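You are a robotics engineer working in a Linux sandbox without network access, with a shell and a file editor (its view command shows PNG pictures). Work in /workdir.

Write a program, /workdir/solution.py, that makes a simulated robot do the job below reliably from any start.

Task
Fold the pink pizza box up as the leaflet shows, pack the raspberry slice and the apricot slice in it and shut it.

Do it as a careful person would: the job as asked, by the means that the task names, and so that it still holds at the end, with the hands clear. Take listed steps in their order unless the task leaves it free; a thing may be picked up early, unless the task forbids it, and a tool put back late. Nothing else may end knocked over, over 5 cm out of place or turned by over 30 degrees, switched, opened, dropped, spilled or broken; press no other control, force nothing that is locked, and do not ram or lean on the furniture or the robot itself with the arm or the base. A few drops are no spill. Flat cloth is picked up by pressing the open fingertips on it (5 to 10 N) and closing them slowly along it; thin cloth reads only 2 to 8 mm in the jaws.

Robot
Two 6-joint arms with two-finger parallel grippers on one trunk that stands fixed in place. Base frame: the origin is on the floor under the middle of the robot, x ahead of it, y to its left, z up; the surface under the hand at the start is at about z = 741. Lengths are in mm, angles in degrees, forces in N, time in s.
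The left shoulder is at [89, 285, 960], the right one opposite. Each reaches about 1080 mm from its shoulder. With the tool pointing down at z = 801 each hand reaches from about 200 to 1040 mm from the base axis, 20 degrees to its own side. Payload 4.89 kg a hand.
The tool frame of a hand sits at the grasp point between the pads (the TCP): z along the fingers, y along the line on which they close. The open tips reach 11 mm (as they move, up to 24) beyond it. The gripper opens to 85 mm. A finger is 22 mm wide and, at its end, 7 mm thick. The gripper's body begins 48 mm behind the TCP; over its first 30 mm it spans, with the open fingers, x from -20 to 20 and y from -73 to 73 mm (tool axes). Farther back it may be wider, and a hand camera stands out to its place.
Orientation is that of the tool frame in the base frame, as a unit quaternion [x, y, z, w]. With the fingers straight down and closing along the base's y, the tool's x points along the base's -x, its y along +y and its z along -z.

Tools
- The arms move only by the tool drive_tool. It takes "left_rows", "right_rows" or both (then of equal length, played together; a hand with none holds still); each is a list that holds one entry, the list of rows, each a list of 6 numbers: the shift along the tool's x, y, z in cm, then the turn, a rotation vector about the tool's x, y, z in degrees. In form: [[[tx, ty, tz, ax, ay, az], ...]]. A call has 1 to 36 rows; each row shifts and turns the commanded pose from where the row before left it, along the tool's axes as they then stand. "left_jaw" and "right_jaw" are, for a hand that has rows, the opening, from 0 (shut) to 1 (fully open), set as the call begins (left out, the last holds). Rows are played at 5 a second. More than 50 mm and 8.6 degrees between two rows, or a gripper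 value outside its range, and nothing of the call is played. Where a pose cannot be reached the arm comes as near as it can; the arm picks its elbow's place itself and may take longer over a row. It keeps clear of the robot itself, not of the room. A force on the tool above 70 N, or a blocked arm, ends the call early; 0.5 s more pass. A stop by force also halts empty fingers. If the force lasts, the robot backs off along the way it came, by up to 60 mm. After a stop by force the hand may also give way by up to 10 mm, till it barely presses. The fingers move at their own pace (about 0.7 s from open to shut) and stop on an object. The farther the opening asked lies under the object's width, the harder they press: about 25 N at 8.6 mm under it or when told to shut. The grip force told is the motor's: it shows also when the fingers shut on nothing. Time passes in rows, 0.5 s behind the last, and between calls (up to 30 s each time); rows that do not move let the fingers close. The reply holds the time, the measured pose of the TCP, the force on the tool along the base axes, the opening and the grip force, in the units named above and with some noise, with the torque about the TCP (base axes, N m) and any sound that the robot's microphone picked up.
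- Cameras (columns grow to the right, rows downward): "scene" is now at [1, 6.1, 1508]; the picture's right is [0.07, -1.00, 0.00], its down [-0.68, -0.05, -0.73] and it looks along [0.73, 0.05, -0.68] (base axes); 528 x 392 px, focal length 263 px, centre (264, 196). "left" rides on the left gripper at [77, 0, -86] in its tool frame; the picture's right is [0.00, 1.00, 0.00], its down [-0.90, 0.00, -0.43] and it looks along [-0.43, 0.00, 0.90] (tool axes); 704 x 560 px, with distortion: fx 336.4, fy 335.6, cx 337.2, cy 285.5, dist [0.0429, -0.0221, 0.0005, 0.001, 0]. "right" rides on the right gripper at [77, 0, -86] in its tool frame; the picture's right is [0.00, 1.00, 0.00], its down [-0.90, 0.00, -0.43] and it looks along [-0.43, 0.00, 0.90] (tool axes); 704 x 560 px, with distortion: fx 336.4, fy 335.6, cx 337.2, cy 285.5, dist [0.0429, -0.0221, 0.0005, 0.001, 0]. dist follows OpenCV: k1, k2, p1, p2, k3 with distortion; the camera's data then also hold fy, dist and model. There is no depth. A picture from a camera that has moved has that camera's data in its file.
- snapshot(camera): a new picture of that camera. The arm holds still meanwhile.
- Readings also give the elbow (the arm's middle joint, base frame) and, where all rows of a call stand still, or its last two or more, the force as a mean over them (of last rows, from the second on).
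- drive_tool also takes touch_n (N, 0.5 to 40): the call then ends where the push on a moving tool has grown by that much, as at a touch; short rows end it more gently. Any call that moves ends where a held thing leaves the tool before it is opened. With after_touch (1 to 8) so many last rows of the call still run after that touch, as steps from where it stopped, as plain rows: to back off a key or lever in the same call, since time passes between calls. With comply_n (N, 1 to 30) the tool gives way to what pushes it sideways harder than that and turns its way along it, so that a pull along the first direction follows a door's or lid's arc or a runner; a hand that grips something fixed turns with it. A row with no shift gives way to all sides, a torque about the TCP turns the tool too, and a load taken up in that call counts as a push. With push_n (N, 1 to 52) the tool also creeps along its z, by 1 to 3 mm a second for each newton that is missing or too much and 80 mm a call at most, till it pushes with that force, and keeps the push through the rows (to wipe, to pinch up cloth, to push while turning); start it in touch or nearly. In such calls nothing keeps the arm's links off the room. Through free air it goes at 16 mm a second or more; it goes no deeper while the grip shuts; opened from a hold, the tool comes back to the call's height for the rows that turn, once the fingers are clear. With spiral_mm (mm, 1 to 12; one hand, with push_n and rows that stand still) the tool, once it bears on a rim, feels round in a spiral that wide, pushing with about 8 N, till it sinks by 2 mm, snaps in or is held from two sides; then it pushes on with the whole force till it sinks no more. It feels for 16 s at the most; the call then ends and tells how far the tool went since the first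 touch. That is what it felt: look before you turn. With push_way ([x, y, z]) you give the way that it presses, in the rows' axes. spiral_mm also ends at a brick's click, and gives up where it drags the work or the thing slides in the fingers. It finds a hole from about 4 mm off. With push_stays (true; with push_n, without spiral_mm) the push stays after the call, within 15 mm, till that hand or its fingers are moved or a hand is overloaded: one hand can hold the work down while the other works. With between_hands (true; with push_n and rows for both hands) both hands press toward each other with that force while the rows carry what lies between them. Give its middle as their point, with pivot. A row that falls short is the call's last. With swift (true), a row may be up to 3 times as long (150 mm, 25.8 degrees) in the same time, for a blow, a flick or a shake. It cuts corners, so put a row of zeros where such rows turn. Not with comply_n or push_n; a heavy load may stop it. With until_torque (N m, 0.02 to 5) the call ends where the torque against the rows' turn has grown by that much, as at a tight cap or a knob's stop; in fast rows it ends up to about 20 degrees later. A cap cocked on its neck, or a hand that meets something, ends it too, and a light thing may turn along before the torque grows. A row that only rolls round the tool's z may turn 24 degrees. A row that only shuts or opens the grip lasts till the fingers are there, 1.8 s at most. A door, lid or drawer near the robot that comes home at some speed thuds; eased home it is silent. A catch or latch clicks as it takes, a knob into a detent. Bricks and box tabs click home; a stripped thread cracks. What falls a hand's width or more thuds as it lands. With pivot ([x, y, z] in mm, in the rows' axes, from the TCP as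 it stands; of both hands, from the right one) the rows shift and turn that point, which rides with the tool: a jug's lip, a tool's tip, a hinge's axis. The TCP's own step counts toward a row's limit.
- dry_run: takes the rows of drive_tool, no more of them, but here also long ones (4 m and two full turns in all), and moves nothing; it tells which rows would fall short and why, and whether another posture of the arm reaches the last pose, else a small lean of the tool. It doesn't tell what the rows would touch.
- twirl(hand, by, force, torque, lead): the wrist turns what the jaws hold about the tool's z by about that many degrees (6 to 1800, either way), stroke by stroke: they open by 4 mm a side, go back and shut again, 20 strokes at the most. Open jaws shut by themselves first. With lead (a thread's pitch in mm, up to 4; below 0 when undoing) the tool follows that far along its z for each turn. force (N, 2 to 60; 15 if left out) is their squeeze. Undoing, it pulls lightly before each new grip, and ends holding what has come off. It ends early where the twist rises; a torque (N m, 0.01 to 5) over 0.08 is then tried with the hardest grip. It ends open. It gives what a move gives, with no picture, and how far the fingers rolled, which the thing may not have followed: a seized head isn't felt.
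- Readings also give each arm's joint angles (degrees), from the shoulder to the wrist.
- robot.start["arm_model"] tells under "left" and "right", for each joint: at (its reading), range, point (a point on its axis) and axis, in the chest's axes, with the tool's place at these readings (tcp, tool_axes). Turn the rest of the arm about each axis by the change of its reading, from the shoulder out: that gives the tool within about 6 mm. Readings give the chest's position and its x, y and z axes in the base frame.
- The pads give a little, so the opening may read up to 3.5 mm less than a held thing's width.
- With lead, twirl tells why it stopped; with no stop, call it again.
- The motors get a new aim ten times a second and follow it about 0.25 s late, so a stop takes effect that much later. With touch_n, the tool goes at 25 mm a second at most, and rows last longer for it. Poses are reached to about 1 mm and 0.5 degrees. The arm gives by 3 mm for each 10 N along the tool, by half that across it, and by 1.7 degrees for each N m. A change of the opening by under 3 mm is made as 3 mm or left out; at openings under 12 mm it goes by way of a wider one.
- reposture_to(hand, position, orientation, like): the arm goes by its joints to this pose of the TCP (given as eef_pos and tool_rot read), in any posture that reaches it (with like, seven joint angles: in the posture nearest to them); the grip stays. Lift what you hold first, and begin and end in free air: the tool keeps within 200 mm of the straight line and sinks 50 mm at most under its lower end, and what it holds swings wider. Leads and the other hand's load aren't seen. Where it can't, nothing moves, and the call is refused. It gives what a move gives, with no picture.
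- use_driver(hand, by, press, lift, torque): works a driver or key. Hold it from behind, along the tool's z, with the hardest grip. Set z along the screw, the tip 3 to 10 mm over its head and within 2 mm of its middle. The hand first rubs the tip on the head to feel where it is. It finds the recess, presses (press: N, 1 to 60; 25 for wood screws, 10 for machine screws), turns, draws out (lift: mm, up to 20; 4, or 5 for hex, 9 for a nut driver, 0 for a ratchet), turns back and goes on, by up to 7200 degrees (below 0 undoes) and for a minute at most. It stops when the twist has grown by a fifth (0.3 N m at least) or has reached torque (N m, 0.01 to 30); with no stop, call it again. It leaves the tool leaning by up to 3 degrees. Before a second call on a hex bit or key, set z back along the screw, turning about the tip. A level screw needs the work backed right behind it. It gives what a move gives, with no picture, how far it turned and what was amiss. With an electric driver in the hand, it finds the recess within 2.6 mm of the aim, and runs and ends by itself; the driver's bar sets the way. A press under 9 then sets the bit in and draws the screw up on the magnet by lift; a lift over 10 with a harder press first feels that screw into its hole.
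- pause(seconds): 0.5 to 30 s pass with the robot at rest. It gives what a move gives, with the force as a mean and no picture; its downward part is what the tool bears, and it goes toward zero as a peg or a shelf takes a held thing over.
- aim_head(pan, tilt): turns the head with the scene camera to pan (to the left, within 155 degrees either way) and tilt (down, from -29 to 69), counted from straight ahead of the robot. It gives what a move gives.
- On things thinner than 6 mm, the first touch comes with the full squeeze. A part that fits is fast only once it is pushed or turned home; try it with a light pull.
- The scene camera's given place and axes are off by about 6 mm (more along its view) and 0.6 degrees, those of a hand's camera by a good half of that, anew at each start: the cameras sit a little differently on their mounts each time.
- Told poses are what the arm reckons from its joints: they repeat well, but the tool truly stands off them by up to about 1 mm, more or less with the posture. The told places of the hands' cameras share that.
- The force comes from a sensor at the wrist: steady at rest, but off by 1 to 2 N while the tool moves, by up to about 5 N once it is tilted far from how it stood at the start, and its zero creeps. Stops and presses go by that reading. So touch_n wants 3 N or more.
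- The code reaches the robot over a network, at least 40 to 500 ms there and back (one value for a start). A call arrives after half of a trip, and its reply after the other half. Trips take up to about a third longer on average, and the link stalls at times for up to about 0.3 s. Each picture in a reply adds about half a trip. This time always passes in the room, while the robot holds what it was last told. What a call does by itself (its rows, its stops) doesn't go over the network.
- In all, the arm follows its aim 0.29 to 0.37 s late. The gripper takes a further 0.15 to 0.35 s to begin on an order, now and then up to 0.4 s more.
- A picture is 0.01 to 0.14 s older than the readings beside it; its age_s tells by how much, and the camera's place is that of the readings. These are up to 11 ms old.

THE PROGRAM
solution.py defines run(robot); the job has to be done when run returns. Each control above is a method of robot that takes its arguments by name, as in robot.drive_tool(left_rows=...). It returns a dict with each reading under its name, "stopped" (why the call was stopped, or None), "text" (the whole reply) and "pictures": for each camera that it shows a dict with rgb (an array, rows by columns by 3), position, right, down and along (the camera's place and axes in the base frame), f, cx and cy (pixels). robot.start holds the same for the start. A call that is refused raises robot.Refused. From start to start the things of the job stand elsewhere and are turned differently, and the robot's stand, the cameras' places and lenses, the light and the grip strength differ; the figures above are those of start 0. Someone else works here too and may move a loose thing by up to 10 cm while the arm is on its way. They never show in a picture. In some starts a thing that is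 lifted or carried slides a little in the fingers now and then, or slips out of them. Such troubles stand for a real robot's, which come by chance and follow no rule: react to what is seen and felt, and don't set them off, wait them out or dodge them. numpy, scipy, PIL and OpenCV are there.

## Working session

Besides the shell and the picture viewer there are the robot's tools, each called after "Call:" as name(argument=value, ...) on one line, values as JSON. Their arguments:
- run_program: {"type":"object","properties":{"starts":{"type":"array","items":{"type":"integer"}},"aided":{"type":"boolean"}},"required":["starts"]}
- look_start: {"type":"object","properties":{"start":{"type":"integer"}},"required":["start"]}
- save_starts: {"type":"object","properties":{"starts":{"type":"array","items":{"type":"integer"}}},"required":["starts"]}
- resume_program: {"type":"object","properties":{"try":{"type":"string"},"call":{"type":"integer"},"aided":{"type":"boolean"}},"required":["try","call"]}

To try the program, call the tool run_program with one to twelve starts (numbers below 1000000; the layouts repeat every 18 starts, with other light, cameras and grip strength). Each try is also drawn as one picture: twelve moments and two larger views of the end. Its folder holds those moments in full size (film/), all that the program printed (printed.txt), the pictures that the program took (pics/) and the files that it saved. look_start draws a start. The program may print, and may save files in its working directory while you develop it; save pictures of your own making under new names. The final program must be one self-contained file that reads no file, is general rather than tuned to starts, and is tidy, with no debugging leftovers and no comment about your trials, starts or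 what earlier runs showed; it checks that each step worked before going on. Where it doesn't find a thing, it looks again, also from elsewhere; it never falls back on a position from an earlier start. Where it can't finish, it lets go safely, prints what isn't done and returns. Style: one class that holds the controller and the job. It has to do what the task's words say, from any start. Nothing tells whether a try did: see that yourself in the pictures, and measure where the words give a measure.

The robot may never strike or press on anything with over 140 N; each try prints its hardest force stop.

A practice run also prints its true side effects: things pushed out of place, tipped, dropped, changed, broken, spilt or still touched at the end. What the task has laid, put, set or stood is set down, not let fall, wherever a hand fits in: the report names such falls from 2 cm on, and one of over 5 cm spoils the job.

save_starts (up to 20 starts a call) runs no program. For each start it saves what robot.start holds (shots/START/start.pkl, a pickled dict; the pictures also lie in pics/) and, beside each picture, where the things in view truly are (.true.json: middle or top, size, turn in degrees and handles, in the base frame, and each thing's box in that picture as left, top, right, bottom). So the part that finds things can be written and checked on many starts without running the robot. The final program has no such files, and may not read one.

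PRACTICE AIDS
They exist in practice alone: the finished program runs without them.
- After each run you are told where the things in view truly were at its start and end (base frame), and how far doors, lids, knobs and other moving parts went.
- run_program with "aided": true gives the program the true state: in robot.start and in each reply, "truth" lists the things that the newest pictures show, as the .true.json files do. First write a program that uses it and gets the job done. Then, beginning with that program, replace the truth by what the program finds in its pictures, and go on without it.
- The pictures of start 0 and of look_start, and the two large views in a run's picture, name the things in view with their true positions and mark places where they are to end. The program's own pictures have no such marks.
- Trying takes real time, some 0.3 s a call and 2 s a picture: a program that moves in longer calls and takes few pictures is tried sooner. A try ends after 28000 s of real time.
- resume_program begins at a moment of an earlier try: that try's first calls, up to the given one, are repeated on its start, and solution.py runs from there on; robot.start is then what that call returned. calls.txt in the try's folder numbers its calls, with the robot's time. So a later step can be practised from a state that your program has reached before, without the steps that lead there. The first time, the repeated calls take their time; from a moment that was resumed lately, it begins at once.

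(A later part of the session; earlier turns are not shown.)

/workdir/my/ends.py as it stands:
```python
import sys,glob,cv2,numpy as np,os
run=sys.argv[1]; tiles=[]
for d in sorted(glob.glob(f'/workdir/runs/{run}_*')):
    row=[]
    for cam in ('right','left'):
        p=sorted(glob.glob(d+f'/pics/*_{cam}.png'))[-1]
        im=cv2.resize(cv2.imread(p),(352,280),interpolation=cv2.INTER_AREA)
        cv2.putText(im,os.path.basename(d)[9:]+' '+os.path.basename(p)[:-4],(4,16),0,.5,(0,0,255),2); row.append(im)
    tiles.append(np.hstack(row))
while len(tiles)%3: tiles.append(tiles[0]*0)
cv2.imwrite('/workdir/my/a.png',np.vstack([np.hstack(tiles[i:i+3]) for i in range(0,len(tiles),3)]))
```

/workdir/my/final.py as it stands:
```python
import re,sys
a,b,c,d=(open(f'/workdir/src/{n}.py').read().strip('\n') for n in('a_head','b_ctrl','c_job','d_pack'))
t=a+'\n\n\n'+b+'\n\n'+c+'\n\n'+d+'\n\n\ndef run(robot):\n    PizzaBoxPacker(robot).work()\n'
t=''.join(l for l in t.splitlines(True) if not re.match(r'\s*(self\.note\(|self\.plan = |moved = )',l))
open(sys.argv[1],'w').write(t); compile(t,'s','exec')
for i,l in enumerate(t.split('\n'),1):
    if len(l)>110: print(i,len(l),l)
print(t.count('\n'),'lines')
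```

```bash
cd /workdir; cut -c1-200 runs/060_start2024/log.txt | head -100
```

```text
== pack 604.7
613.5 v1 look right 0.98 [-0.9 0.15 0.25] [] | nS=88.6 fS=88.6 nB=83.9 fB=83.9 nF=89.5 front=89.2 top=86.9 inner=92.1 back=41.7 lid=11.1 flap=43.1 nW=89.6 fW=91
613.5  slices  
616.6  slices [-22.8 -272.5 19.2 43.1 2.5 0.51] [60.4 -355.7 20.2 2.5 1.9 -1.4]  
619.5  slices [-22.4 -272.4 21.1 42.4 2.1 -2.5] [58.1 -353.7 23.9 2.2 1.9 -0.1]  
619.5  choice right 10  
627.6  close 0.95 [-1.5 -1.2 2.5] [-23.9 -273.6 23.6] [42.7 2.7 -0.6]  
631.9  down [0.79 -0.1 0.4]  
638.1  grip 32 32.4 1.5 [0.38 -0.3 0.4]  
642.8  DROP -100  
648.8 v6 look right 0.98 [0.05 0.12 -0] []  
648.8  slices  
651.9  slices [60.4 -355.4 21 2.5 2.2 -1.5] [2.3 -97.6 6.3 1.2 0.67 2.1]  
655.4  slices [1.4 -99.5 11.8 0.73 3.1 0.03]  
655.4  choice right 15  
662.2  close 0.94 [1.5 0.01 -3.2] [2.9 -99.5 8.6] [0.66 0.89 -0.2]  
674.1  feel 7 [0.42 0.15 -5.9] [0.63 0.47 2.9]  
676.1  drawn 5.1 [0.76 1.2 2.2]  
683.2 v11 look right 0.98 [-0 -0.3 -0] []  
683.2  slices  
686.3  slices [2.7 -108.2 6.4 1 0.88 4] [61 -355.3 20.6 2.6 2.1 -1.2]  
689.6  slices [1.8 -109.9 11.2 0.41 3 -0.2]  
689.6  choice right 10  
697  close 0.95 [1.5 0.07 -2.7] [3.2 -109.9 8.5] [0.32 1 -0.3]  
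701.2  down [0.68 -0.3 0]  
707.5  grip 32 31.2 2.9 [0.68 -0.3 0.7]  
710.8  held 0.91 [-1.4 -119.2 62.1] [0.68 0.04 0.53] 3  
712.5  unmoved 0.94 [-0.1 0.39 -0 0.12]  
715.6  unmoved 0.72 [0.58 0.56 -0 -0.1]  
719  put [0.6 0.07 -0.4] 2.7  
725 v19 look right 0.98 [0.08 0.28 -0] []  
725  slices [0.23 28.7 10.8 0.65 1.9 -0.5]  
728.4  slices [60.8 -355.4 20.7 2.6 2.1 -1.1]  
731.1  slices [59.8 -355.5 22.5 3.1 2.5 -0.1]  
731.1  choice right 0  
738  close 0.91 [1.5 0.15 -2.5] [61.3 -355.3 20] [3 1.1 0.13]  
742.5  down [1.2 -0.4 -0.2]  
748.9  grip 32 31.2 2.8 [1.5 0.22 0.3]  
755  DROP -42  
760.8 v24 look right 0.98 [0.14 -0.1 0.02] []  
760.8  slices [0.18 28.8 11.1 0.62 2 -0.5] [1.4 -41.1 9.7 0.14 1.2 0.36]  
760.8  choice right 0  
768.2  close 0.92 [0.24 -0 0.47] [1.6 -41.1 10.2] [0.14 0.79 -0.1]  
778.6  feel 6 [0.04 -0.4 -5.1] [0.09 -0.2 2.8]  
781.2  drawn 13.6 [1.2 -2.2 2.5]  
788.1 v27 look right 0.99 [-0.1 0.4 0.04] []  
788.1  slices [0.1 28.6 10.8 0.56 1.9 -0.6] [1.2 -23.7 9.6 0.77 1.3 -0.1]  
788.1  choice right 5  
795.2  close 0.93 [-0.3 -0.1 2] [0.87 -23.8 11.6] [0.63 1.5 0.51]  
799.6  down [0.49 -0.1 -0.3]  
805.8  grip 32 31.7 2.3 [0.4 0.08 -0.3]  
809.7  held 0.93 [-1.1 -119.3 60.8] [0.24 -0.3 -0.4] 2.2  
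811.4  unmoved 0.99 [-0.2 0.11 -0 0.14]  
813.9  unmoved 0.94 [0.59 -0.1 -0 0.01]  
817.3  put [0.38 -0.4 -0.2] 2.5  
823.5 v33 look right 0.99 [-0.1 -0.2 0.03] []  
823.5  slices [0.28 29.2 10.9 0.77 1.9 -0.5] [1.6 -24.7 9.9 0.3 1.5 0.11]  
== end 823.5
== pack 823.5
828.6 v34 look right 0.98 [0.33 0.02 -0] []  
828.6  slices [0.39 29.3 10.6 0.76 1.6 -0.3] [1.7 -24.7 10 0.34 1.4 -0.1]  
828.6  choice right 15  
836.1  close 0.91 [-0.5 -0 1.3] [-0.1 29.3 11.9] [0.25 1.3 0.22]  
840.5  down [-0.1 -0.6 -0.1]  
847.1  grip 32 31.7 2.7 [0.07 -0.5 -0.3]  
852  held 0.89 [-0.4 -118.8 60.5] [0.3 -1 0.14] 2.2  
853.6  unmoved 0.98 [-0.3 -0 -0 0.02]  
856.8  unmoved 0.95 [0.47 0.41 -0 0]  
860.1  put [0.69 -0.1 2] 2.6  
866.3 v40 look right 0.99 [-0.2 -0.3 0.02] []  
866.3  slices [1.8 29.6 11 0.62 1.9 -0.6] [1.6 -24.7 10.1 0.28 1.5 -0]  
866.3  choice right 5  
873.7  close 0.93 [0.22 0.08 0.56] [1.8 -24.6 10.7] [0.22 0.98 0.48]  
878.1  down [1.1 -0.7 0]  
884.5  grip 32 31.7 2 [0.56 -0.7 0.1]  
888.4  held 0.92 [-0.6 -119.3 60.9] [0.3 -0.5 -0.5] 2.2  
890.1  unmoved 0.99 [-0.4 0.47 0 0.2]  
892.7  unmoved 0.96 [0.66 0.58 -0 0.08]  
896  put [0.99 -0.3 -0.7] 1.9  
902.2 v46 look right 0.99 [-0.2 0.21 -0] []  
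902.2  slices [1.8 29.6 11 0.67 1.8 -0.6] [0.66 -24.9 9.6 0.43 1.2 -0]  
== shut 902.2
910.9 v47 look left 0.89 [0.44 -0.4 -0.2] [40.7 11.7]  
917 v48 look left 0.94 [0.29 0.41 0.01] [40.4 11.8]  
917  hold right [-1 0.02 -1.4] [-0.1 -1.6 21.9]  
926.2  lid [1.6 0.72 -0.6]  
928.5  left go [0.76 -0.8 -0.4]  
931.6  rock25 [1.2 32.3 48.8] [0.37 -0.5 1.4]  
935.7  flap [1.4 -4.5 0.2]  
937.6  rock19 [1.2 31.9 45.2] [0.88 1.7 3.9]  
940.1  rock14 [1.4 30.2 42.1] [-0 1.1 1.9]  
943.5  rock10 [0.56 29.1 38.9] [0.85 0.96 0.4]  
950.6  flush [0.24 -60.2 43] [-0.9 -1.1 6.3]  
956 v49 look left 0.98 [0.58 -3.8 0.2] [92] | nB=89.3 fB=89.3 back=86.7 lid=93 flap=86.1
== end 956.0
```

```bash
cd /workdir
python3 my/final.py solution.py; python3 -m pyflakes solution.py 2>&1 | head; grep -n "note\|truth\|pickle\|open(\|print(" solution.py
python3 - <<'E'
import ast
t=ast.parse(open('/workdir/solution.py').read())
for f in ast.walk(t):
    if isinstance(f,ast.FunctionDef):
        st={n.id for n in ast.walk(f) if isinstance(n,ast.Name) and isinstance(n.ctx,ast.Store)}|{a.arg for a in f.args.args}
        ld={n.id for n in ast.walk(f) if isinstance(n,ast.Name) and isinstance(n.ctx,ast.Load)}
        if st-ld-{'_'}: print(f.name,st-ld-{'_'})
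src=open('/workdir/solution.py').read()
import re
for f in ast.walk(t):
    if isinstance(f,ast.FunctionDef) and len(re.findall(r'\b'+f.name+r'\b',src))<2: print('unused',f.name)
E
```

```text
1223 lines
python3.13: No module named pyflakes
1201:                print(f"The {hand} hand could not be taken clear: {trouble}.")
1217:                print(f"Stopped: {trouble}. Not done: {', '.join(name for name, _ in steps[index:])}.")
unused run
unused __init__
```

Call:
run_program(starts=[2040,2041,2042,2043,2044,2045,2046,2047,2048,2049,2050,2051])

```text
start 2040: the program ran to its end; ended at 813 s after 349 calls; force stops 0; side effects: none; picture: runs/061_start2040/film.png
truly, at the start (base frame, mm): pink pizza box middle [821.0, 61.0, 734.0], turned -3.0 degrees; raspberry slice middle [778.0, -123.0, 753.0], turned -47.0 degrees; pink pizza box inside top [821.0, 63.0, 735.0], turned -3.0 degrees; apricot slice middle [804.0, -269.0, 753.0], turned 0.0 degrees; pink pizza box left back ear middle [725.0, 154.0, 734.0], turned to 0.0 degrees (shut 90.0, open 0.0); pink pizza box left side middle [720.0, 66.0, 734.0], turned to 0.0 degrees (shut 90.0, open 0.0); pink pizza box left lid wing middle [738.0, 240.0, 734.0], turned to 0.0 degrees (shut 90.0, open 0.0); pink pizza box left front ear middle [715.0, -24.0, 734.0], turned to -0.0 degrees (shut 90.0, open 0.0); pastry board middle [806.0, -224.0, 738.0], turned -93.0 degrees; pink pizza box back wall middle [825.0, 150.0, 734.0], turned to -0.0 degrees (shut 90.0, open 0.0); pink pizza box inner wall middle [814.0, -73.0, 734.0], turned to 0.0 degrees (shut 90.0, open 0.0); pink pizza box wall top middle [815.0, -50.0, 734.0], turned to 0.0 degrees (shut 90.0, open 0.0); pink pizza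 box lid middle [830.0, 233.0, 734.0], turned to 0.0 degrees (shut 90.0, open 0.0); pink pizza box front wall middle [816.0, -28.0, 734.0], turned to -0.0 degrees (shut 90.0, open 0.0)
truly, at the end (base frame, mm): pink pizza box middle [776.0, 147.0, 734.0], turned -5.0 degrees
truly, parts that move: pink pizza box left back ear turns from 90 (shut) to 0 (open) degrees: 0 at the start, -78.9 to 149 on the way, 89.3 at the end; pink pizza box left side turns from 90 (shut) to 0 (open) degrees: 0 at the start, 0 to 160.8 on the way, 88.9 at the end; pink pizza box left lid wing turns from 90 (shut) to 0 (open) degrees: 0 at the start, 0 to 161.8 on the way, 88.9 at the end; pink pizza box left front ear turns from 90 (shut) to 0 (open) degrees: -0 at the start, -78.9 to 168.6 on the way, 89.5 at the end; pink pizza box back wall turns from 90 (shut) to 0 (open) degrees: -0 at the start, -0.4 to 90.7 on the way, 86.7 at the end; pink pizza box inner wall turns from 90 (shut) to 0 (open) degrees: 0 at the start, 0 to 108.7 on the way, 93.1 at the end; pink pizza box wall top turns from 90 (shut) to 0 (open) degrees: 0 at the start, 0 to 98.9 on the way, 85.9 at the end; pink pizza box lid turns from 90 (shut) to 0 (open) degrees: 0 at the start, -1.7 to 92.9 on the way, 92.9 at the end

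start 2041: the program ran to its end; ended at 741 s after 355 calls; force stops 0; side effects: none; picture: runs/061_start2041/film.png
truly, at the start (base frame, mm): pink pizza box middle [823.0, 117.0, 750.0], turned -6.0 degrees; raspberry slice middle [828.0, -67.0, 769.0], turned 61.0 degrees; pink pizza box inside top [823.0, 119.0, 752.0], turned -6.0 degrees; apricot slice middle [786.0, -211.0, 769.0], turned -3.0 degrees; pink pizza box left back ear middle [732.0, 216.0, 750.0], turned to 0.0 degrees (shut 90.0, open 0.0); pink pizza box left side middle [722.0, 129.0, 750.0], turned to 0.0 degrees (shut 90.0, open 0.0); pink pizza box left lid wing middle [751.0, 301.0, 750.0], turned to 0.0 degrees (shut 90.0, open 0.0); pink pizza box left front ear middle [713.0, 39.0, 750.0], turned to 0.0 degrees (shut 90.0, open 0.0); pastry board middle [791.0, -166.0, 755.0], turned -96.0 degrees; pink pizza box back wall middle [833.0, 206.0, 750.0], turned to -0.0 degrees (shut 90.0, open 0.0); pink pizza box lid middle [842.0, 289.0, 750.0], turned to -0.0 degrees (shut 90.0, open 0.0); pink pizza box front wall middle [813.0, 29.0, 750.0], turned to -0.0 degrees (shut 90.0, open 0.0); pink pizza box wall top middle [810.0, 6.0, 750.0], turned to 0.0 degrees (shut 90.0, open 0.0)
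truly, at the end (base frame, mm): pink pizza box middle [767.0, 174.0, 750.0], turned -13.0 degrees
truly, parts that move: pink pizza box left back ear turns from 90 (shut) to 0 (open) degrees: 0 at the start, -78.4 to 150.5 on the way, 89.3 at the end; pink pizza box left side turns from 90 (shut) to 0 (open) degrees: 0 at the start, 0 to 160.6 on the way, 88.9 at the end; pink pizza box left lid wing turns from 90 (shut) to 0 (open) degrees: 0 at the start, 0 to 161.4 on the way, 88.6 at the end; pink pizza box left front ear turns from 90 (shut) to 0 (open) degrees: 0 at the start, -78.4 to 169.3 on the way, 89.5 at the end; pink pizza box back wall turns from 90 (shut) to 0 (open) degrees: -0 at the start, -0.3 to 90.7 on the way, 86.7 at the end; pink pizza box lid turns from 90 (shut) to 0 (open) degrees: -0 at the start, -1.4 to 92.9 on the way, 92.9 at the end; pink pizza box front wall turns from 90 (shut) to 0 (open) degrees: -0 at the start, -0.1 to 90.7 on the way, 89.2 at the end; pink pizza box wall top turns from 90 (shut) to 0 (open) degrees: 0 at the start, 0 to 98.7 on the way, 85.9 at the end

start 2042: the program ran to its end; ended at 814 s after 351 calls; force stops 0; side effects: none; picture: runs/061_start2042/film.png
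truly, at the start (base frame, mm): pink pizza box middle [793.0, 204.0, 739.0], turned 16.0 degrees; raspberry slice middle [714.0, -50.0, 758.0], turned -134.0 degrees; pink pizza box inside top [792.0, 206.0, 740.0], turned 16.0 degrees; apricot slice middle [801.0, -128.0, 758.0], turned 6.0 degrees; pink pizza box left lid wing middle [658.0, 348.0, 739.0], turned to 0.0 degrees (shut 90.0, open 0.0); pink pizza box left back ear middle [672.0, 262.0, 739.0], turned to 0.0 degrees (shut 90.0, open 0.0); pastry board middle [799.0, -83.0, 743.0], turned -87.0 degrees; pink pizza box lid middle [747.0, 370.0, 739.0], turned to 0.0 degrees (shut 90.0, open 0.0); pink pizza box left side middle [695.0, 177.0, 739.0], turned to 0.0 degrees (shut 90.0, open 0.0); pink pizza box lid flap middle [726.0, 446.0, 739.0], turned to 0.0 degrees (shut 90.0, open 0.0); pink pizza box back wall middle [769.0, 290.0, 739.0], turned to -0.0 degrees (shut 90.0, open 0.0); pink pizza box left front ear middle [720.0, 90.0, 739.0], turned to -0.0 degrees (shut 90.0, open 0.0); pink pizza box right lid wing middle [834.0, 397.0, 739.0], turned to 0.0 degrees (shut 90.0, open 0.0); pink pizza box right back ear middle [866.0, 316.0, 739.0], turned to 0.0 degrees (shut 90.0, open 0.0)
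truly, at the end (base frame, mm): pink pizza box middle [728.0, 212.0, 739.0], turned 5.0 degrees; pink pizza box left back ear middle [663.0, 272.0, 759.0], turned to 89.3 degrees (shut 90.0, open 0.0)
truly, parts that move: pink pizza box left lid wing turns from 90 (shut) to 0 (open) degrees: 0 at the start, 0 to 163.5 on the way, 89.3 at the end; pink pizza box left back ear turns from 90 (shut) to 0 (open) degrees: 0 at the start, -78.9 to 149.3 on the way, 89.3 at the end; pink pizza box lid turns from 90 (shut) to 0 (open) degrees: 0 at the start, -1.6 to 93 on the way, 93 at the end; pink pizza box left side turns from 90 (shut) to 0 (open) degrees: 0 at the start, 0 to 160.8 on the way, 88.9 at the end; pink pizza box lid flap turns from 90 (shut) to 0 (open) degrees: 0 at the start, 0 to 104.8 on the way, 86.2 at the end; pink pizza box back wall turns from 90 (shut) to 0 (open) degrees: -0 at the start, -0.4 to 90.7 on the way, 86.7 at the end; pink pizza box left front ear turns from 90 (shut) to 0 (open) degrees: -0 at the start, -78.9 to 168.1 on the way, 89.5 at the end; pink pizza box right lid wing turns from 90 (shut) to 0 (open) degrees: 0 at the start, 0 to 163.3 on the way, 91 at the end

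start 2043: the program ran to its end; ended at 728 s after 357 calls; force stops 0; side effects: none; picture: runs/061_start2043/film.png
truly, at the start (base frame, mm): pink pizza box middle [898.0, 26.0, 732.0], turned 22.0 degrees; raspberry slice middle [897.0, -191.0, 751.0], turned 75.0 degrees; pink pizza box inside top [898.0, 28.0, 733.0], turned 22.0 degrees; apricot slice middle [932.0, -313.0, 751.0], turned -5.0 degrees; pink pizza box left lid wing middle [748.0, 154.0, 732.0], turned to 0.0 degrees (shut 90.0, open 0.0); pink pizza box lid flap middle [804.0, 259.0, 732.0], turned to 0.0 degrees (shut 90.0, open 0.0); pink pizza box lid middle [834.0, 186.0, 732.0], turned to 0.0 degrees (shut 90.0, open 0.0); pink pizza box left back ear middle [772.0, 70.0, 732.0], turned to 0.0 degrees (shut 90.0, open 0.0); pink pizza box back wall middle [865.0, 108.0, 732.0], turned to -0.0 degrees (shut 90.0, open 0.0); pink pizza box right lid wing middle [918.0, 222.0, 732.0], turned to 0.0 degrees (shut 90.0, open 0.0); pink pizza box left side middle [805.0, -12.0, 732.0], turned to 0.0 degrees (shut 90.0, open 0.0); pink pizza box left front ear middle [839.0, -95.0, 732.0], turned to -0.0 degrees (shut 90.0, open 0.0); pink pizza box right back ear middle [959.0, 146.0, 732.0], turned to 0.0 degrees (shut 90.0, open 0.0); pastry board middle [938.0, -269.0, 736.0], turned -98.0 degrees
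truly, at the end (base frame, mm): pink pizza box middle [835.0, 127.0, 732.0], turned 0.0 degrees
truly, parts that move: pink pizza box left lid wing turns from 90 (shut) to 0 (open) degrees: 0 at the start, 0 to 161.1 on the way, 88.5 at the end; pink pizza box lid flap turns from 90 (shut) to 0 (open) degrees: 0 at the start, 0 to 100.3 on the way, 86.3 at the end; pink pizza box lid turns from 90 (shut) to 0 (open) degrees: 0 at the start, -1.6 to 92.8 on the way, 92.8 at the end; pink pizza box left back ear turns from 90 (shut) to 0 (open) degrees: 0 at the start, -78.1 to 149.4 on the way, 89.3 at the end; pink pizza box back wall turns from 90 (shut) to 0 (open) degrees: -0 at the start, -0.3 to 90.7 on the way, 86.7 at the end; pink pizza box right lid wing turns from 90 (shut) to 0 (open) degrees: 0 at the start, 0 to 163.2 on the way, 89 at the end; pink pizza box left side turns from 90 (shut) to 0 (open) degrees: 0 at the start, 0 to 160.4 on the way, 88.9 at the end; pink pizza box left front ear turns from 90 (shut) to 0 (open) degrees: -0 at the start, -78.1 to 169.8 on the way, 89.5 at the end

start 2044: the program ran to its end; ended at 851 s after 350 calls; force stops 0; side effects: none; picture: runs/061_start2044/film.png
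truly, at the start (base frame, mm): pink pizza box middle [793.0, 178.0, 734.0], turned -5.0 degrees; raspberry slice middle [731.0, -42.0, 750.0], turned -64.0 degrees; pink pizza box inside top [793.0, 180.0, 735.0], turned -5.0 degrees; apricot slice middle [824.0, -151.0, 753.0], turned -1.0 degrees; pink pizza box left back ear middle [700.0, 274.0, 734.0], turned to 0.0 degrees (shut 90.0, open 0.0); pink pizza box left lid wing middle [717.0, 360.0, 734.0], turned to 0.0 degrees (shut 90.0, open 0.0); pink pizza box left side middle [692.0, 186.0, 734.0], turned to 0.0 degrees (shut 90.0, open 0.0); pink pizza box left front ear middle [685.0, 97.0, 734.0], turned to -0.0 degrees (shut 90.0, open 0.0); pastry board middle [827.0, -106.0, 738.0], turned -94.0 degrees; pink pizza box inner wall middle [782.0, 44.0, 734.0], turned to 0.0 degrees (shut 90.0, open 0.0); pink pizza box back wall middle [801.0, 266.0, 734.0], turned to -0.0 degrees (shut 90.0, open 0.0); pink pizza box lid middle [808.0, 350.0, 734.0], turned to 0.0 degrees (shut 90.0, open 0.0); pink pizza box wall top middle [784.0, 67.0, 734.0], turned to 0.0 degrees (shut 90.0, open 0.0); pink pizza box front wall middle [786.0, 89.0, 734.0], turned to -0.0 degrees (shut 90.0, open 0.0); pink pizza box lid flap middle [814.0, 428.0, 734.0], turned to 0.0 degrees (shut 90.0, open 0.0)
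truly, at the end (base frame, mm): pink pizza box middle [733.0, 218.0, 734.0], turned -6.0 degrees; pink pizza box left back ear middle [680.0, 290.0, 754.0], turned to 89.2 degrees (shut 90.0, open 0.0)
truly, parts that move: pink pizza box left back ear turns from 90 (shut) to 0 (open) degrees: 0 at the start, -78 to 150.3 on the way, 89.2 at the end; pink pizza box left lid wing turns from 90 (shut) to 0 (open) degrees: 0 at the start, 0 to 161.3 on the way, 89.6 at the end; pink pizza box left side turns from 90 (shut) to 0 (open) degrees: 0 at the start, 0 to 160.5 on the way, 88.9 at the end; pink pizza box left front ear turns from 90 (shut) to 0 (open) degrees: -0 at the start, -78.1 to 167.2 on the way, 89.5 at the end; pink pizza box inner wall turns from 90 (shut) to 0 (open) degrees: 0 at the start, 0 to 108.6 on the way, 91.9 at the end; pink pizza box back wall turns from 90 (shut) to 0 (open) degrees: -0 at the start, -0.3 to 90.7 on the way, 86.7 at the end; pink pizza box lid turns from 90 (shut) to 0 (open) degrees: 0 at the start, -1.4 to 93 on the way, 93 at the end; pink pizza box wall top turns from 90 (shut) to 0 (open) degrees: 0 at the start, 0 to 98.3 on the way, 87 at the end

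start 2045: the program ran to its end; ended at 802 s after 373 calls; force stops 0; side effects: none; picture: runs/061_start2045/film.png
truly, at the start (base frame, mm): pink pizza box middle [849.0, 92.0, 737.0], turned 21.0 degrees; raspberry slice middle [778.0, -136.0, 756.0], turned -155.0 degrees; pink pizza box inside top [848.0, 93.0, 738.0], turned 21.0 degrees; apricot slice middle [866.0, -227.0, 756.0], turned 9.0 degrees; pink pizza box left lid wing middle [701.0, 223.0, 737.0], turned to 0.0 degrees (shut 90.0, open 0.0); pink pizza box lid flap middle [760.0, 327.0, 737.0], turned to 0.0 degrees (shut 90.0, open 0.0); pink pizza box lid middle [788.0, 253.0, 737.0], turned to 0.0 degrees (shut 90.0, open 0.0); pink pizza box left back ear middle [723.0, 139.0, 737.0], turned to 0.0 degrees (shut 90.0, open 0.0); pink pizza box back wall middle [817.0, 175.0, 737.0], turned to -0.0 degrees (shut 90.0, open 0.0); pink pizza box right lid wing middle [873.0, 288.0, 737.0], turned to 0.0 degrees (shut 90.0, open 0.0); pink pizza box left side middle [754.0, 56.0, 737.0], turned to 0.0 degrees (shut 90.0, open 0.0); pink pizza box right back ear middle [912.0, 210.0, 737.0], turned to 0.0 degrees (shut 90.0, open 0.0)
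truly, at the end (base frame, mm): pink pizza box middle [784.0, 137.0, 737.0], turned 5.0 degrees
truly, parts that move: pink pizza box left lid wing turns from 90 (shut) to 0 (open) degrees: 0 at the start, 0 to 162.2 on the way, 89 at the end; pink pizza box lid flap turns from 90 (shut) to 0 (open) degrees: 0 at the start, 0 to 101.9 on the way, 86.1 at the end; pink pizza box lid turns from 90 (shut) to 0 (open) degrees: 0 at the start, -1.5 to 93 on the way, 93 at the end; pink pizza box left back ear turns from 90 (shut) to 0 (open) degrees: 0 at the start, -78.6 to 150 on the way, 89.3 at the end; pink pizza box back wall turns from 90 (shut) to 0 (open) degrees: -0 at the start, -0.3 to 90.7 on the way, 86.7 at the end; pink pizza box right lid wing turns from 90 (shut) to 0 (open) degrees: 0 at the start, 0 to 160.3 on the way, 88.5 at the end; pink pizza box left side turns from 90 (shut) to 0 (open) degrees: 0 at the start, 0 to 160.6 on the way, 88.9 at the end; pink pizza box right back ear turns from 90 (shut) to 0 (open) degrees: 0 at the start, -76 to 150.1 on the way, 89.3 at the end

start 2046: the program ran to its end; ended at 843 s after 352 calls; force stops 0; side effects: none; picture: runs/061_start2046/film.png
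truly, at the start (base frame, mm): pink pizza box middle [803.0, 207.0, 747.0], turned 11.0 degrees; raspberry slice middle [852.0, 20.0, 766.0], turned 144.0 degrees; pink pizza box inside top [803.0, 209.0, 749.0], turned 11.0 degrees; apricot slice middle [867.0, -117.0, 766.0], turned 14.0 degrees; pink pizza box left lid wing middle [680.0, 361.0, 747.0], turned to 0.0 degrees (shut 90.0, open 0.0); pink pizza box lid middle [770.0, 376.0, 747.0], turned to 0.0 degrees (shut 90.0, open 0.0); pink pizza box lid flap middle [755.0, 454.0, 747.0], turned to 0.0 degrees (shut 90.0, open 0.0); pink pizza box left back ear middle [687.0, 274.0, 747.0], turned to 0.0 degrees (shut 90.0, open 0.0); pink pizza box back wall middle [786.0, 294.0, 747.0], turned to -0.0 degrees (shut 90.0, open 0.0); pink pizza box right lid wing middle [859.0, 397.0, 747.0], turned to 0.0 degrees (shut 90.0, open 0.0); pink pizza box left side middle [704.0, 188.0, 747.0], turned to 0.0 degrees (shut 90.0, open 0.0); pink pizza box right back ear middle [885.0, 313.0, 747.0], turned to 0.0 degrees (shut 90.0, open 0.0); pink pizza box right side middle [903.0, 227.0, 747.0], turned to 0.0 degrees (shut 90.0, open 0.0); pink pizza box left front ear middle [722.0, 100.0, 747.0], turned to -0.0 degrees (shut 90.0, open 0.0); pink pizza box front wall middle [821.0, 120.0, 747.0], turned to -0.0 degrees (shut 90.0, open 0.0); pink pizza box wall top middle [825.0, 98.0, 747.0], turned to 0.0 degrees (shut 90.0, open 0.0)
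truly, at the end (base frame, mm): pink pizza box middle [723.0, 230.0, 747.0], turned 5.0 degrees; pink pizza box left back ear middle [659.0, 291.0, 767.0], turned to 89.3 degrees (shut 90.0, open 0.0)
truly, parts that move: pink pizza box left lid wing turns from 90 (shut) to 0 (open) degrees: 0 at the start, 0 to 160.8 on the way, 89.5 at the end; pink pizza box lid turns from 90 (shut) to 0 (open) degrees: 0 at the start, -1.3 to 92.9 on the way, 92.9 at the end; pink pizza box lid flap turns from 90 (shut) to 0 (open) degrees: 0 at the start, 0 to 102.6 on the way, 86.2 at the end; pink pizza box left back ear turns from 90 (shut) to 0 (open) degrees: 0 at the start, -78.7 to 148.8 on the way, 89.3 at the end; pink pizza box back wall turns from 90 (shut) to 0 (open) degrees: -0 at the start, -0.3 to 90.7 on the way, 86.7 at the end; pink pizza box right lid wing turns from 90 (shut) to 0 (open) degrees: 0 at the start, 0 to 161.3 on the way, 89.9 at the end; pink pizza box left side turns from 90 (shut) to 0 (open) degrees: 0 at the start, 0 to 160.7 on the way, 88.9 at the end; pink pizza box right back ear turns from 90 (shut) to 0 (open) degrees: 0 at the start, -77.4 to 150.4 on the way, 89.3 at the end

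start 2047: the program ran to its end; ended at 799 s after 337 calls; force stops 0; side effects: none; picture: runs/061_start2047/film.png
truly, at the start (base frame, mm): pink pizza box middle [796.0, 209.0, 739.0], turned 8.0 degrees; raspberry slice middle [833.0, 4.0, 758.0], turned -2.0 degrees; pink pizza box inside top [796.0, 210.0, 740.0], turned 8.0 degrees; apricot slice middle [903.0, -135.0, 758.0], turned 0.0 degrees; pink pizza box left lid wing middle [682.0, 370.0, 739.0], turned to 0.0 degrees (shut 90.0, open 0.0); pink pizza box left back ear middle [684.0, 283.0, 739.0], turned to 0.0 degrees (shut 90.0, open 0.0); pink pizza box left side middle [696.0, 195.0, 739.0], turned to 0.0 degrees (shut 90.0, open 0.0); pink pizza box lid middle [773.0, 379.0, 739.0], turned to 0.0 degrees (shut 90.0, open 0.0); pink pizza box back wall middle [784.0, 297.0, 739.0], turned to -0.0 degrees (shut 90.0, open 0.0); pink pizza box lid flap middle [763.0, 458.0, 739.0], turned to 0.0 degrees (shut 90.0, open 0.0); pink pizza box left front ear middle [708.0, 106.0, 739.0], turned to -0.0 degrees (shut 90.0, open 0.0)
truly, at the end (base frame, mm): pink pizza box middle [745.0, 200.0, 739.0], turned 6.0 degrees
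truly, parts that move: pink pizza box left lid wing turns from 90 (shut) to 0 (open) degrees: 0 at the start, 0 to 164.8 on the way, 90.5 at the end; pink pizza box left back ear turns from 90 (shut) to 0 (open) degrees: 0 at the start, -78.9 to 148.9 on the way, 89.2 at the end; pink pizza box left side turns from 90 (shut) to 0 (open) degrees: 0 at the start, 0 to 160.8 on the way, 88.9 at the end; pink pizza box lid turns from 90 (shut) to 0 (open) degrees: 0 at the start, -1.5 to 93.2 on the way, 93.2 at the end; pink pizza box back wall turns from 90 (shut) to 0 (open) degrees: -0 at the start, -0.3 to 90.7 on the way, 86.7 at the end; pink pizza box lid flap turns from 90 (shut) to 0 (open) degrees: 0 at the start, 0 to 102.7 on the way, 86 at the end; pink pizza box left front ear turns from 90 (shut) to 0 (open) degrees: -0 at the start, -78.9 to 168.5 on the way, 89.5 at the end; pink pizza box right back ear turns from 90 (shut) to 0 (open) degrees: 0 at the start, -77.6 to 151.5 on the way, 89.2 at the end

start 2048: the program ran to its end; ended at 716 s after 357 calls; force stops 0; side effects: none; picture: runs/061_start2048/film.png
truly, at the start (base frame, mm): pink pizza box middle [808.0, 7.0, 739.0], turned -7.0 degrees; raspberry slice middle [708.0, -200.0, 758.0], turned 22.0 degrees; pink pizza box inside top [808.0, 9.0, 740.0], turned -7.0 degrees; apricot slice middle [748.0, -323.0, 758.0], turned -10.0 degrees; pastry board middle [758.0, -280.0, 743.0], turned -103.0 degrees; pink pizza box inner wall middle [792.0, -126.0, 739.0], turned to 0.0 degrees (shut 90.0, open 0.0); pink pizza box wall top middle [795.0, -104.0, 739.0], turned to 0.0 degrees (shut 90.0, open 0.0); pink pizza box left back ear middle [719.0, 106.0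, 739.0], turned to 0.0 degrees (shut 90.0, open 0.0); pink pizza box left side middle [708.0, 19.0, 739.0], turned to 0.0 degrees (shut 90.0, open 0.0); pink pizza box left lid wing middle [738.0, 191.0, 739.0], turned to 0.0 degrees (shut 90.0, open 0.0); pink pizza box front wall middle [798.0, -81.0, 739.0], turned to -0.0 degrees (shut 90.0, open 0.0); pink pizza box left front ear middle [697.0, -70.0, 739.0], turned to -0.0 degrees (shut 90.0, open 0.0); pink pizza box right front ear middle [898.0, -94.0, 739.0], turned to -0.0 degrees (shut 90.0, open 0.0); pink pizza box back wall middle [819.0, 95.0, 739.0], turned to -0.0 degrees (shut 90.0, open 0.0); pink pizza box lid middle [829.0, 178.0, 739.0], turned to 0.0 degrees (shut 90.0, open 0.0); pink pizza box lid flap middle [838.0, 256.0, 739.0], turned to 0.0 degrees (shut 90.0, open 0.0)
truly, at the end (base frame, mm): pink pizza box middle [780.0, 163.0, 739.0], turned -12.0 degrees
truly, parts that move: pink pizza box inner wall turns from 90 (shut) to 0 (open) degrees: 0 at the start, 0 to 110.3 on the way, 94.7 at the end; pink pizza box wall top turns from 90 (shut) to 0 (open) degrees: 0 at the start, 0 to 98.3 on the way, 84.2 at the end; pink pizza box left back ear turns from 90 (shut) to 0 (open) degrees: 0 at the start, -78.1 to 148.3 on the way, 89.3 at the end; pink pizza box left side turns from 90 (shut) to 0 (open) degrees: 0 at the start, 0 to 160.5 on the way, 88.9 at the end; pink pizza box left lid wing turns from 90 (shut) to 0 (open) degrees: 0 at the start, 0 to 158.8 on the way, 87.6 at the end; pink pizza box front wall turns from 90 (shut) to 0 (open) degrees: -0 at the start, -0.1 to 90.7 on the way, 89.2 at the end; pink pizza box left front ear turns from 90 (shut) to 0 (open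) degrees: -0 at the start, -78.2 to 166.9 on the way, 89.5 at the end; pink pizza box right front ear turns from 90 (shut) to 0 (open) degrees: -0 at the start, -75.3 to 166.6 on the way, 89.5 at the end

start 2049: the program ran to its end; ended at 769 s after 383 calls; force stops 0; side effects: none; picture: runs/061_start2049/film.png
truly, at the start (base frame, mm): pink pizza box middle [821.0, 192.0, 746.0], turned -6.0 degrees; raspberry slice middle [761.0, 6.0, 765.0], turned 115.0 degrees; pink pizza box inside top [822.0, 193.0, 748.0], turned -6.0 degrees; apricot slice middle [790.0, -137.0, 765.0], turned -3.0 degrees; pink pizza box left lid wing middle [747.0, 375.0, 746.0], turned to 0.0 degrees (shut 90.0, open 0.0); pink pizza box left back ear middle [730.0, 289.0, 746.0], turned to 0.0 degrees (shut 90.0, open 0.0); pink pizza box left side middle [721.0, 202.0, 746.0], turned to 0.0 degrees (shut 90.0, open 0.0); pink pizza box lid middle [838.0, 363.0, 746.0], turned to 0.0 degrees (shut 90.0, open 0.0); pink pizza box lid flap middle [846.0, 442.0, 746.0], turned to 0.0 degrees (shut 90.0, open 0.0); pink pizza box back wall middle [830.0, 280.0, 746.0], turned to -0.0 degrees (shut 90.0, open 0.0); pastry board middle [794.0, -92.0, 751.0], turned -96.0 degrees; pink pizza box left front ear middle [712.0, 112.0, 746.0], turned to -0.0 degrees (shut 90.0, open 0.0); pink pizza box right lid wing middle [929.0, 357.0, 746.0], turned to 0.0 degrees (shut 90.0, open 0.0); pink pizza box right back ear middle [930.0, 270.0, 746.0], turned to 0.0 degrees (shut 90.0, open 0.0); pink pizza box front wall middle [813.0, 103.0, 746.0], turned to -0.0 degrees (shut 90.0, open 0.0)
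truly, at the end (base frame, mm): pink pizza box middle [712.0, 238.0, 746.0], turned -15.0 degrees; pink pizza box left back ear middle [671.0, 317.0, 766.0], turned to 89.3 degrees (shut 90.0, open 0.0); pink pizza box left lid wing middle [638.0, 262.0, 771.0], turned to 88.3 degrees (shut 90.0, open 0.0); pink pizza box left side middle [633.0, 259.0, 766.0], turned to 88.9 degrees (shut 90.0, open 0.0)
truly, parts that move: pink pizza box left lid wing turns from 90 (shut) to 0 (open) degrees: 0 at the start, 0 to 160.3 on the way, 88.3 at the end; pink pizza box left back ear turns from 90 (shut) to 0 (open) degrees: 0 at the start, -78.9 to 147.2 on the way, 89.3 at the end; pink pizza box left side turns from 90 (shut) to 0 (open) degrees: 0 at the start, 0 to 160.9 on the way, 88.9 at the end; pink pizza box lid turns from 90 (shut) to 0 (open) degrees: 0 at the start, -1.6 to 92.8 on the way, 92.8 at the end; pink pizza box lid flap turns from 90 (shut) to 0 (open) degrees: 0 at the start, 0 to 104.5 on the way, 86 at the end; pink pizza box back wall turns from 90 (shut) to 0 (open) degrees: -0 at the start, -0.4 to 90.7 on the way, 86.7 at the end; pink pizza box left front ear turns from 90 (shut) to 0 (open) degrees: -0 at the start, -78.9 to 168.8 on the way, 89.5 at the end; pink pizza box right lid wing turns from 90 (shut) to 0 (open) degrees: 0 at the start, 0 to 162.1 on the way, 89 at the end

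start 2050: the program ran to its end; ended at 791 s after 379 calls; force stops 0; side effects: none; picture: runs/061_start2050/film.png
truly, at the start (base frame, mm): pink pizza box middle [755.0, 424.0, 743.0], turned 6.0 degrees; raspberry slice middle [830.0, 229.0, 762.0], turned -64.0 degrees; pink pizza box inside top [755.0, 426.0, 744.0], turned 6.0 degrees; apricot slice middle [791.0, 96.0, 762.0], turned 9.0 degrees; pink pizza box left side middle [655.0, 413.0, 743.0], turned to 0.0 degrees (shut 90.0, open 0.0); pink pizza box left back ear middle [646.0, 501.0, 743.0], turned to 0.0 degrees (shut 90.0, open 0.0); pink pizza box left front ear middle [664.0, 324.0, 743.0], turned to -0.0 degrees (shut 90.0, open 0.0); pink pizza box left lid wing middle [646.0, 588.0, 743.0], turned to 0.0 degrees (shut 90.0, open 0.0); pink pizza box back wall middle [746.0, 512.0, 743.0], turned to -0.0 degrees (shut 90.0, open 0.0); pink pizza box front wall middle [765.0, 336.0, 743.0], turned to -0.0 degrees (shut 90.0, open 0.0); pink pizza box lid middle [737.0, 595.0, 743.0], turned to 0.0 degrees (shut 90.0, open 0.0); pink pizza box wall top middle [767.0, 313.0, 743.0], turned to 0.0 degrees (shut 90.0, open 0.0); pink pizza box inner wall middle [770.0, 291.0, 743.0], turned to 0.0 degrees (shut 90.0, open 0.0); pink pizza box lid flap middle [728.0, 674.0, 743.0], turned to 0.0 degrees (shut 90.0, open 0.0); pastry board middle [786.0, 140.0, 747.0], turned -84.0 degrees; pink pizza box right side middle [856.0, 435.0, 743.0], turned to 0.0 degrees (shut 90.0, open 0.0)
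truly, at the end (base frame, mm): pink pizza box middle [624.0, 330.0, 743.0], turned 6.0 degrees; pink pizza box left back ear middle [558.0, 389.0, 763.0], turned to 89.3 degrees (shut 90.0, open 0.0); pink pizza box back wall middle [616.0, 400.0, 762.0], turned to 86.7 degrees (shut 90.0, open 0.0); pink pizza box left lid wing middle [547.0, 326.0, 768.0], turned to 89.6 degrees (shut 90.0, open 0.0); pink pizza box left side middle [543.0, 321.0, 762.0], turned to 88.9 degrees (shut 90.0, open 0.0); pink pizza box lid middle [623.0, 337.0, 782.0], turned to 92.9 degrees (shut 90.0, open 0.0); pink pizza box left front ear middle [574.0, 258.0, 763.0], turned to 89.5 degrees (shut 90.0, open 0.0); pink pizza box right lid wing middle [700.0, 343.0, 768.0], turned to 89.7 degrees (shut 90.0, open 0.0); pink pizza box wall top middle [631.0, 265.0, 782.0], turned to 83.8 degrees (shut 90.0, open 0.0); pink pizza box right side middle [705.0, 339.0, 762.0], turned to 88.9 degrees (shut 90.0, open 0.0); pink pizza box inner wall middle [631.0, 268.0, 763.0], turned to 95.1 degrees (shut 90.0, open 0.0); pink pizza box front wall middle [632.0, 261.0, 762.0], turned to 89.2 degrees (shut 90.0, open 0.0)
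truly, parts that move: pink pizza box left side turns from 90 (shut) to 0 (open) degrees: 0 at the start, 0 to 160.9 on the way, 88.9 at the end; pink pizza box left back ear turns from 90 (shut) to 0 (open) degrees: 0 at the start, -78.9 to 148.9 on the way, 89.3 at the end; pink pizza box left front ear turns from 90 (shut) to 0 (open) degrees: -0 at the start, -78.9 to 166.3 on the way, 89.5 at the end; pink pizza box left lid wing turns from 90 (shut) to 0 (open) degrees: 0 at the start, 0 to 163.4 on the way, 89.6 at the end; pink pizza box back wall turns from 90 (shut) to 0 (open) degrees: -0 at the start, -0.4 to 90.7 on the way, 86.7 at the end; pink pizza box front wall turns from 90 (shut) to 0 (open) degrees: -0 at the start, -0.1 to 90.7 on the way, 89.2 at the end; pink pizza box lid turns from 90 (shut) to 0 (open) degrees: 0 at the start, -1.2 to 92.9 on the way, 92.9 at the end; pink pizza box wall top turns from 90 (shut) to 0 (open) degrees: 0 at the start, 0 to 98.8 on the way, 83.8 at the end

start 2051: the program ran to its end; ended at 739 s after 357 calls; force stops 0; side effects: none; picture: runs/061_start2051/film.png
truly, at the start (base frame, mm): pink pizza box middle [751.0, 263.0, 744.0], turned 20.0 degrees; raspberry slice middle [828.0, -128.0, 760.0], turned -173.0 degrees; pink pizza box inside top [751.0, 265.0, 745.0], turned 20.0 degrees; apricot slice middle [823.0, -62.0, 763.0], turned 18.0 degrees; pink pizza box left lid wing middle [607.0, 397.0, 744.0], turned to 0.0 degrees (shut 90.0, open 0.0); pink pizza box left back ear middle [627.0, 313.0, 744.0], turned to 0.0 degrees (shut 90.0, open 0.0); pink pizza box lid middle [694.0, 426.0, 744.0], turned to 0.0 degrees (shut 90.0, open 0.0); pink pizza box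 lid flap middle [668.0, 500.0, 744.0], turned to 0.0 degrees (shut 90.0, open 0.0); pink pizza box back wall middle [722.0, 347.0, 744.0], turned to -0.0 degrees (shut 90.0, open 0.0); pink pizza box left side middle [656.0, 230.0, 744.0], turned to 0.0 degrees (shut 90.0, open 0.0); pink pizza box right lid wing middle [779.0, 459.0, 744.0], turned to 0.0 degrees (shut 90.0, open 0.0); pink pizza box right back ear middle [817.0, 380.0, 744.0], turned to 0.0 degrees (shut 90.0, open 0.0); pink pizza box left front ear middle [686.0, 145.0, 744.0], turned to -0.0 degrees (shut 90.0, open 0.0); pastry board middle [812.0, -18.0, 748.0], turned -75.0 degrees; pink pizza box right side middle [847.0, 297.0, 744.0], turned to 0.0 degrees (shut 90.0, open 0.0); pink pizza box front wall middle [781.0, 180.0, 744.0], turned to -0.0 degrees (shut 90.0, open 0.0)
truly, at the end (base frame, mm): pink pizza box middle [697.0, 251.0, 744.0], turned 4.0 degrees; pink pizza box left back ear middle [633.0, 312.0, 764.0], turned to 89.3 degrees (shut 90.0, open 0.0); pink pizza box back wall middle [692.0, 321.0, 764.0], turned to 86.7 degrees (shut 90.0, open 0.0); pink pizza box left lid wing middle [620.0, 250.0, 769.0], turned to 88.2 degrees (shut 90.0, open 0.0); pink pizza box left side middle [616.0, 245.0, 764.0], turned to 88.9 degrees (shut 90.0, open 0.0)
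truly, parts that move: pink pizza box left lid wing turns from 90 (shut) to 0 (open) degrees: 0 at the start, 0 to 161.2 on the way, 88.2 at the end; pink pizza box left back ear turns from 90 (shut) to 0 (open) degrees: 0 at the start, -78.9 to 148.8 on the way, 89.3 at the end; pink pizza box lid turns from 90 (shut) to 0 (open) degrees: 0 at the start, -1.6 to 93 on the way, 93 at the end; pink pizza box lid flap turns from 90 (shut) to 0 (open) degrees: 0 at the start, 0 to 102.7 on the way, 86.1 at the end; pink pizza box back wall turns from 90 (shut) to 0 (open) degrees: -0 at the start, -0.3 to 90.7 on the way, 86.7 at the end; pink pizza box left side turns from 90 (shut) to 0 (open) degrees: 0 at the start, 0 to 160.7 on the way, 88.9 at the end; pink pizza box right lid wing turns from 90 (shut) to 0 (open) degrees: 0 at the start, 0 to 160.5 on the way, 88.2 at the end; pink pizza box right back ear turns from 90 (shut) to 0 (open) degrees: 0 at the start, -76 to 150.7 on the way, 89.3 at the end
```

```bash
cd /workdir; cp solution.py my/final_061.py; cp -r src src_061
python3 my/ends.py 061; wc -c runs/061_*/printed.txt; head -c 600 runs/061_start2040/calls.txt; grep -il "thud\|left the tool" runs/061_*/calls.txt
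```

```text
0 runs/061_start2040/printed.txt
0 runs/061_start2041/printed.txt
0 runs/061_start2042/printed.txt
0 runs/061_start2043/printed.txt
0 runs/061_start2044/printed.txt
0 runs/061_start2045/printed.txt
0 runs/061_start2046/printed.txt
0 runs/061_start2047/printed.txt
0 runs/061_start2048/printed.txt
0 runs/061_start2049/printed.txt
0 runs/061_start2050/printed.txt
0 runs/061_start2051/printed.txt
0 total
1 1.2 s drive_tool
2 4.0 s drive_tool
3 5.3 s drive_tool
4 8.7 s drive_tool
5 9.1 s snapshot
6 13.7 s drive_tool
7 14.1 s snapshot
8 15.8 s drive_tool
9 16.2 s snapshot
10 20.0 s drive_tool
11 20.4 s snapshot
12 24.1 s drive_tool
13 24.5 s snapshot
14 28.3 s drive_tool
15 28.7 s snapshot
16 31.2 s drive_tool
17 31.6 s snapshot
18 34.1 s drive_tool
19 38.1 s drive_tool
20 43.1 s drive_tool
21 43.5 s snapshot
22 46.5 s drive_tool
23 48.1 s drive_tool
24 50.5 s drive_tool
25 55.6 s drive_tool
26 57.4 s drive_tool
27 59.8 s drive_tool
28 60.2 s snapshot
29 63.6 s drive_tool
30 65.2 s drive_tool
31
```

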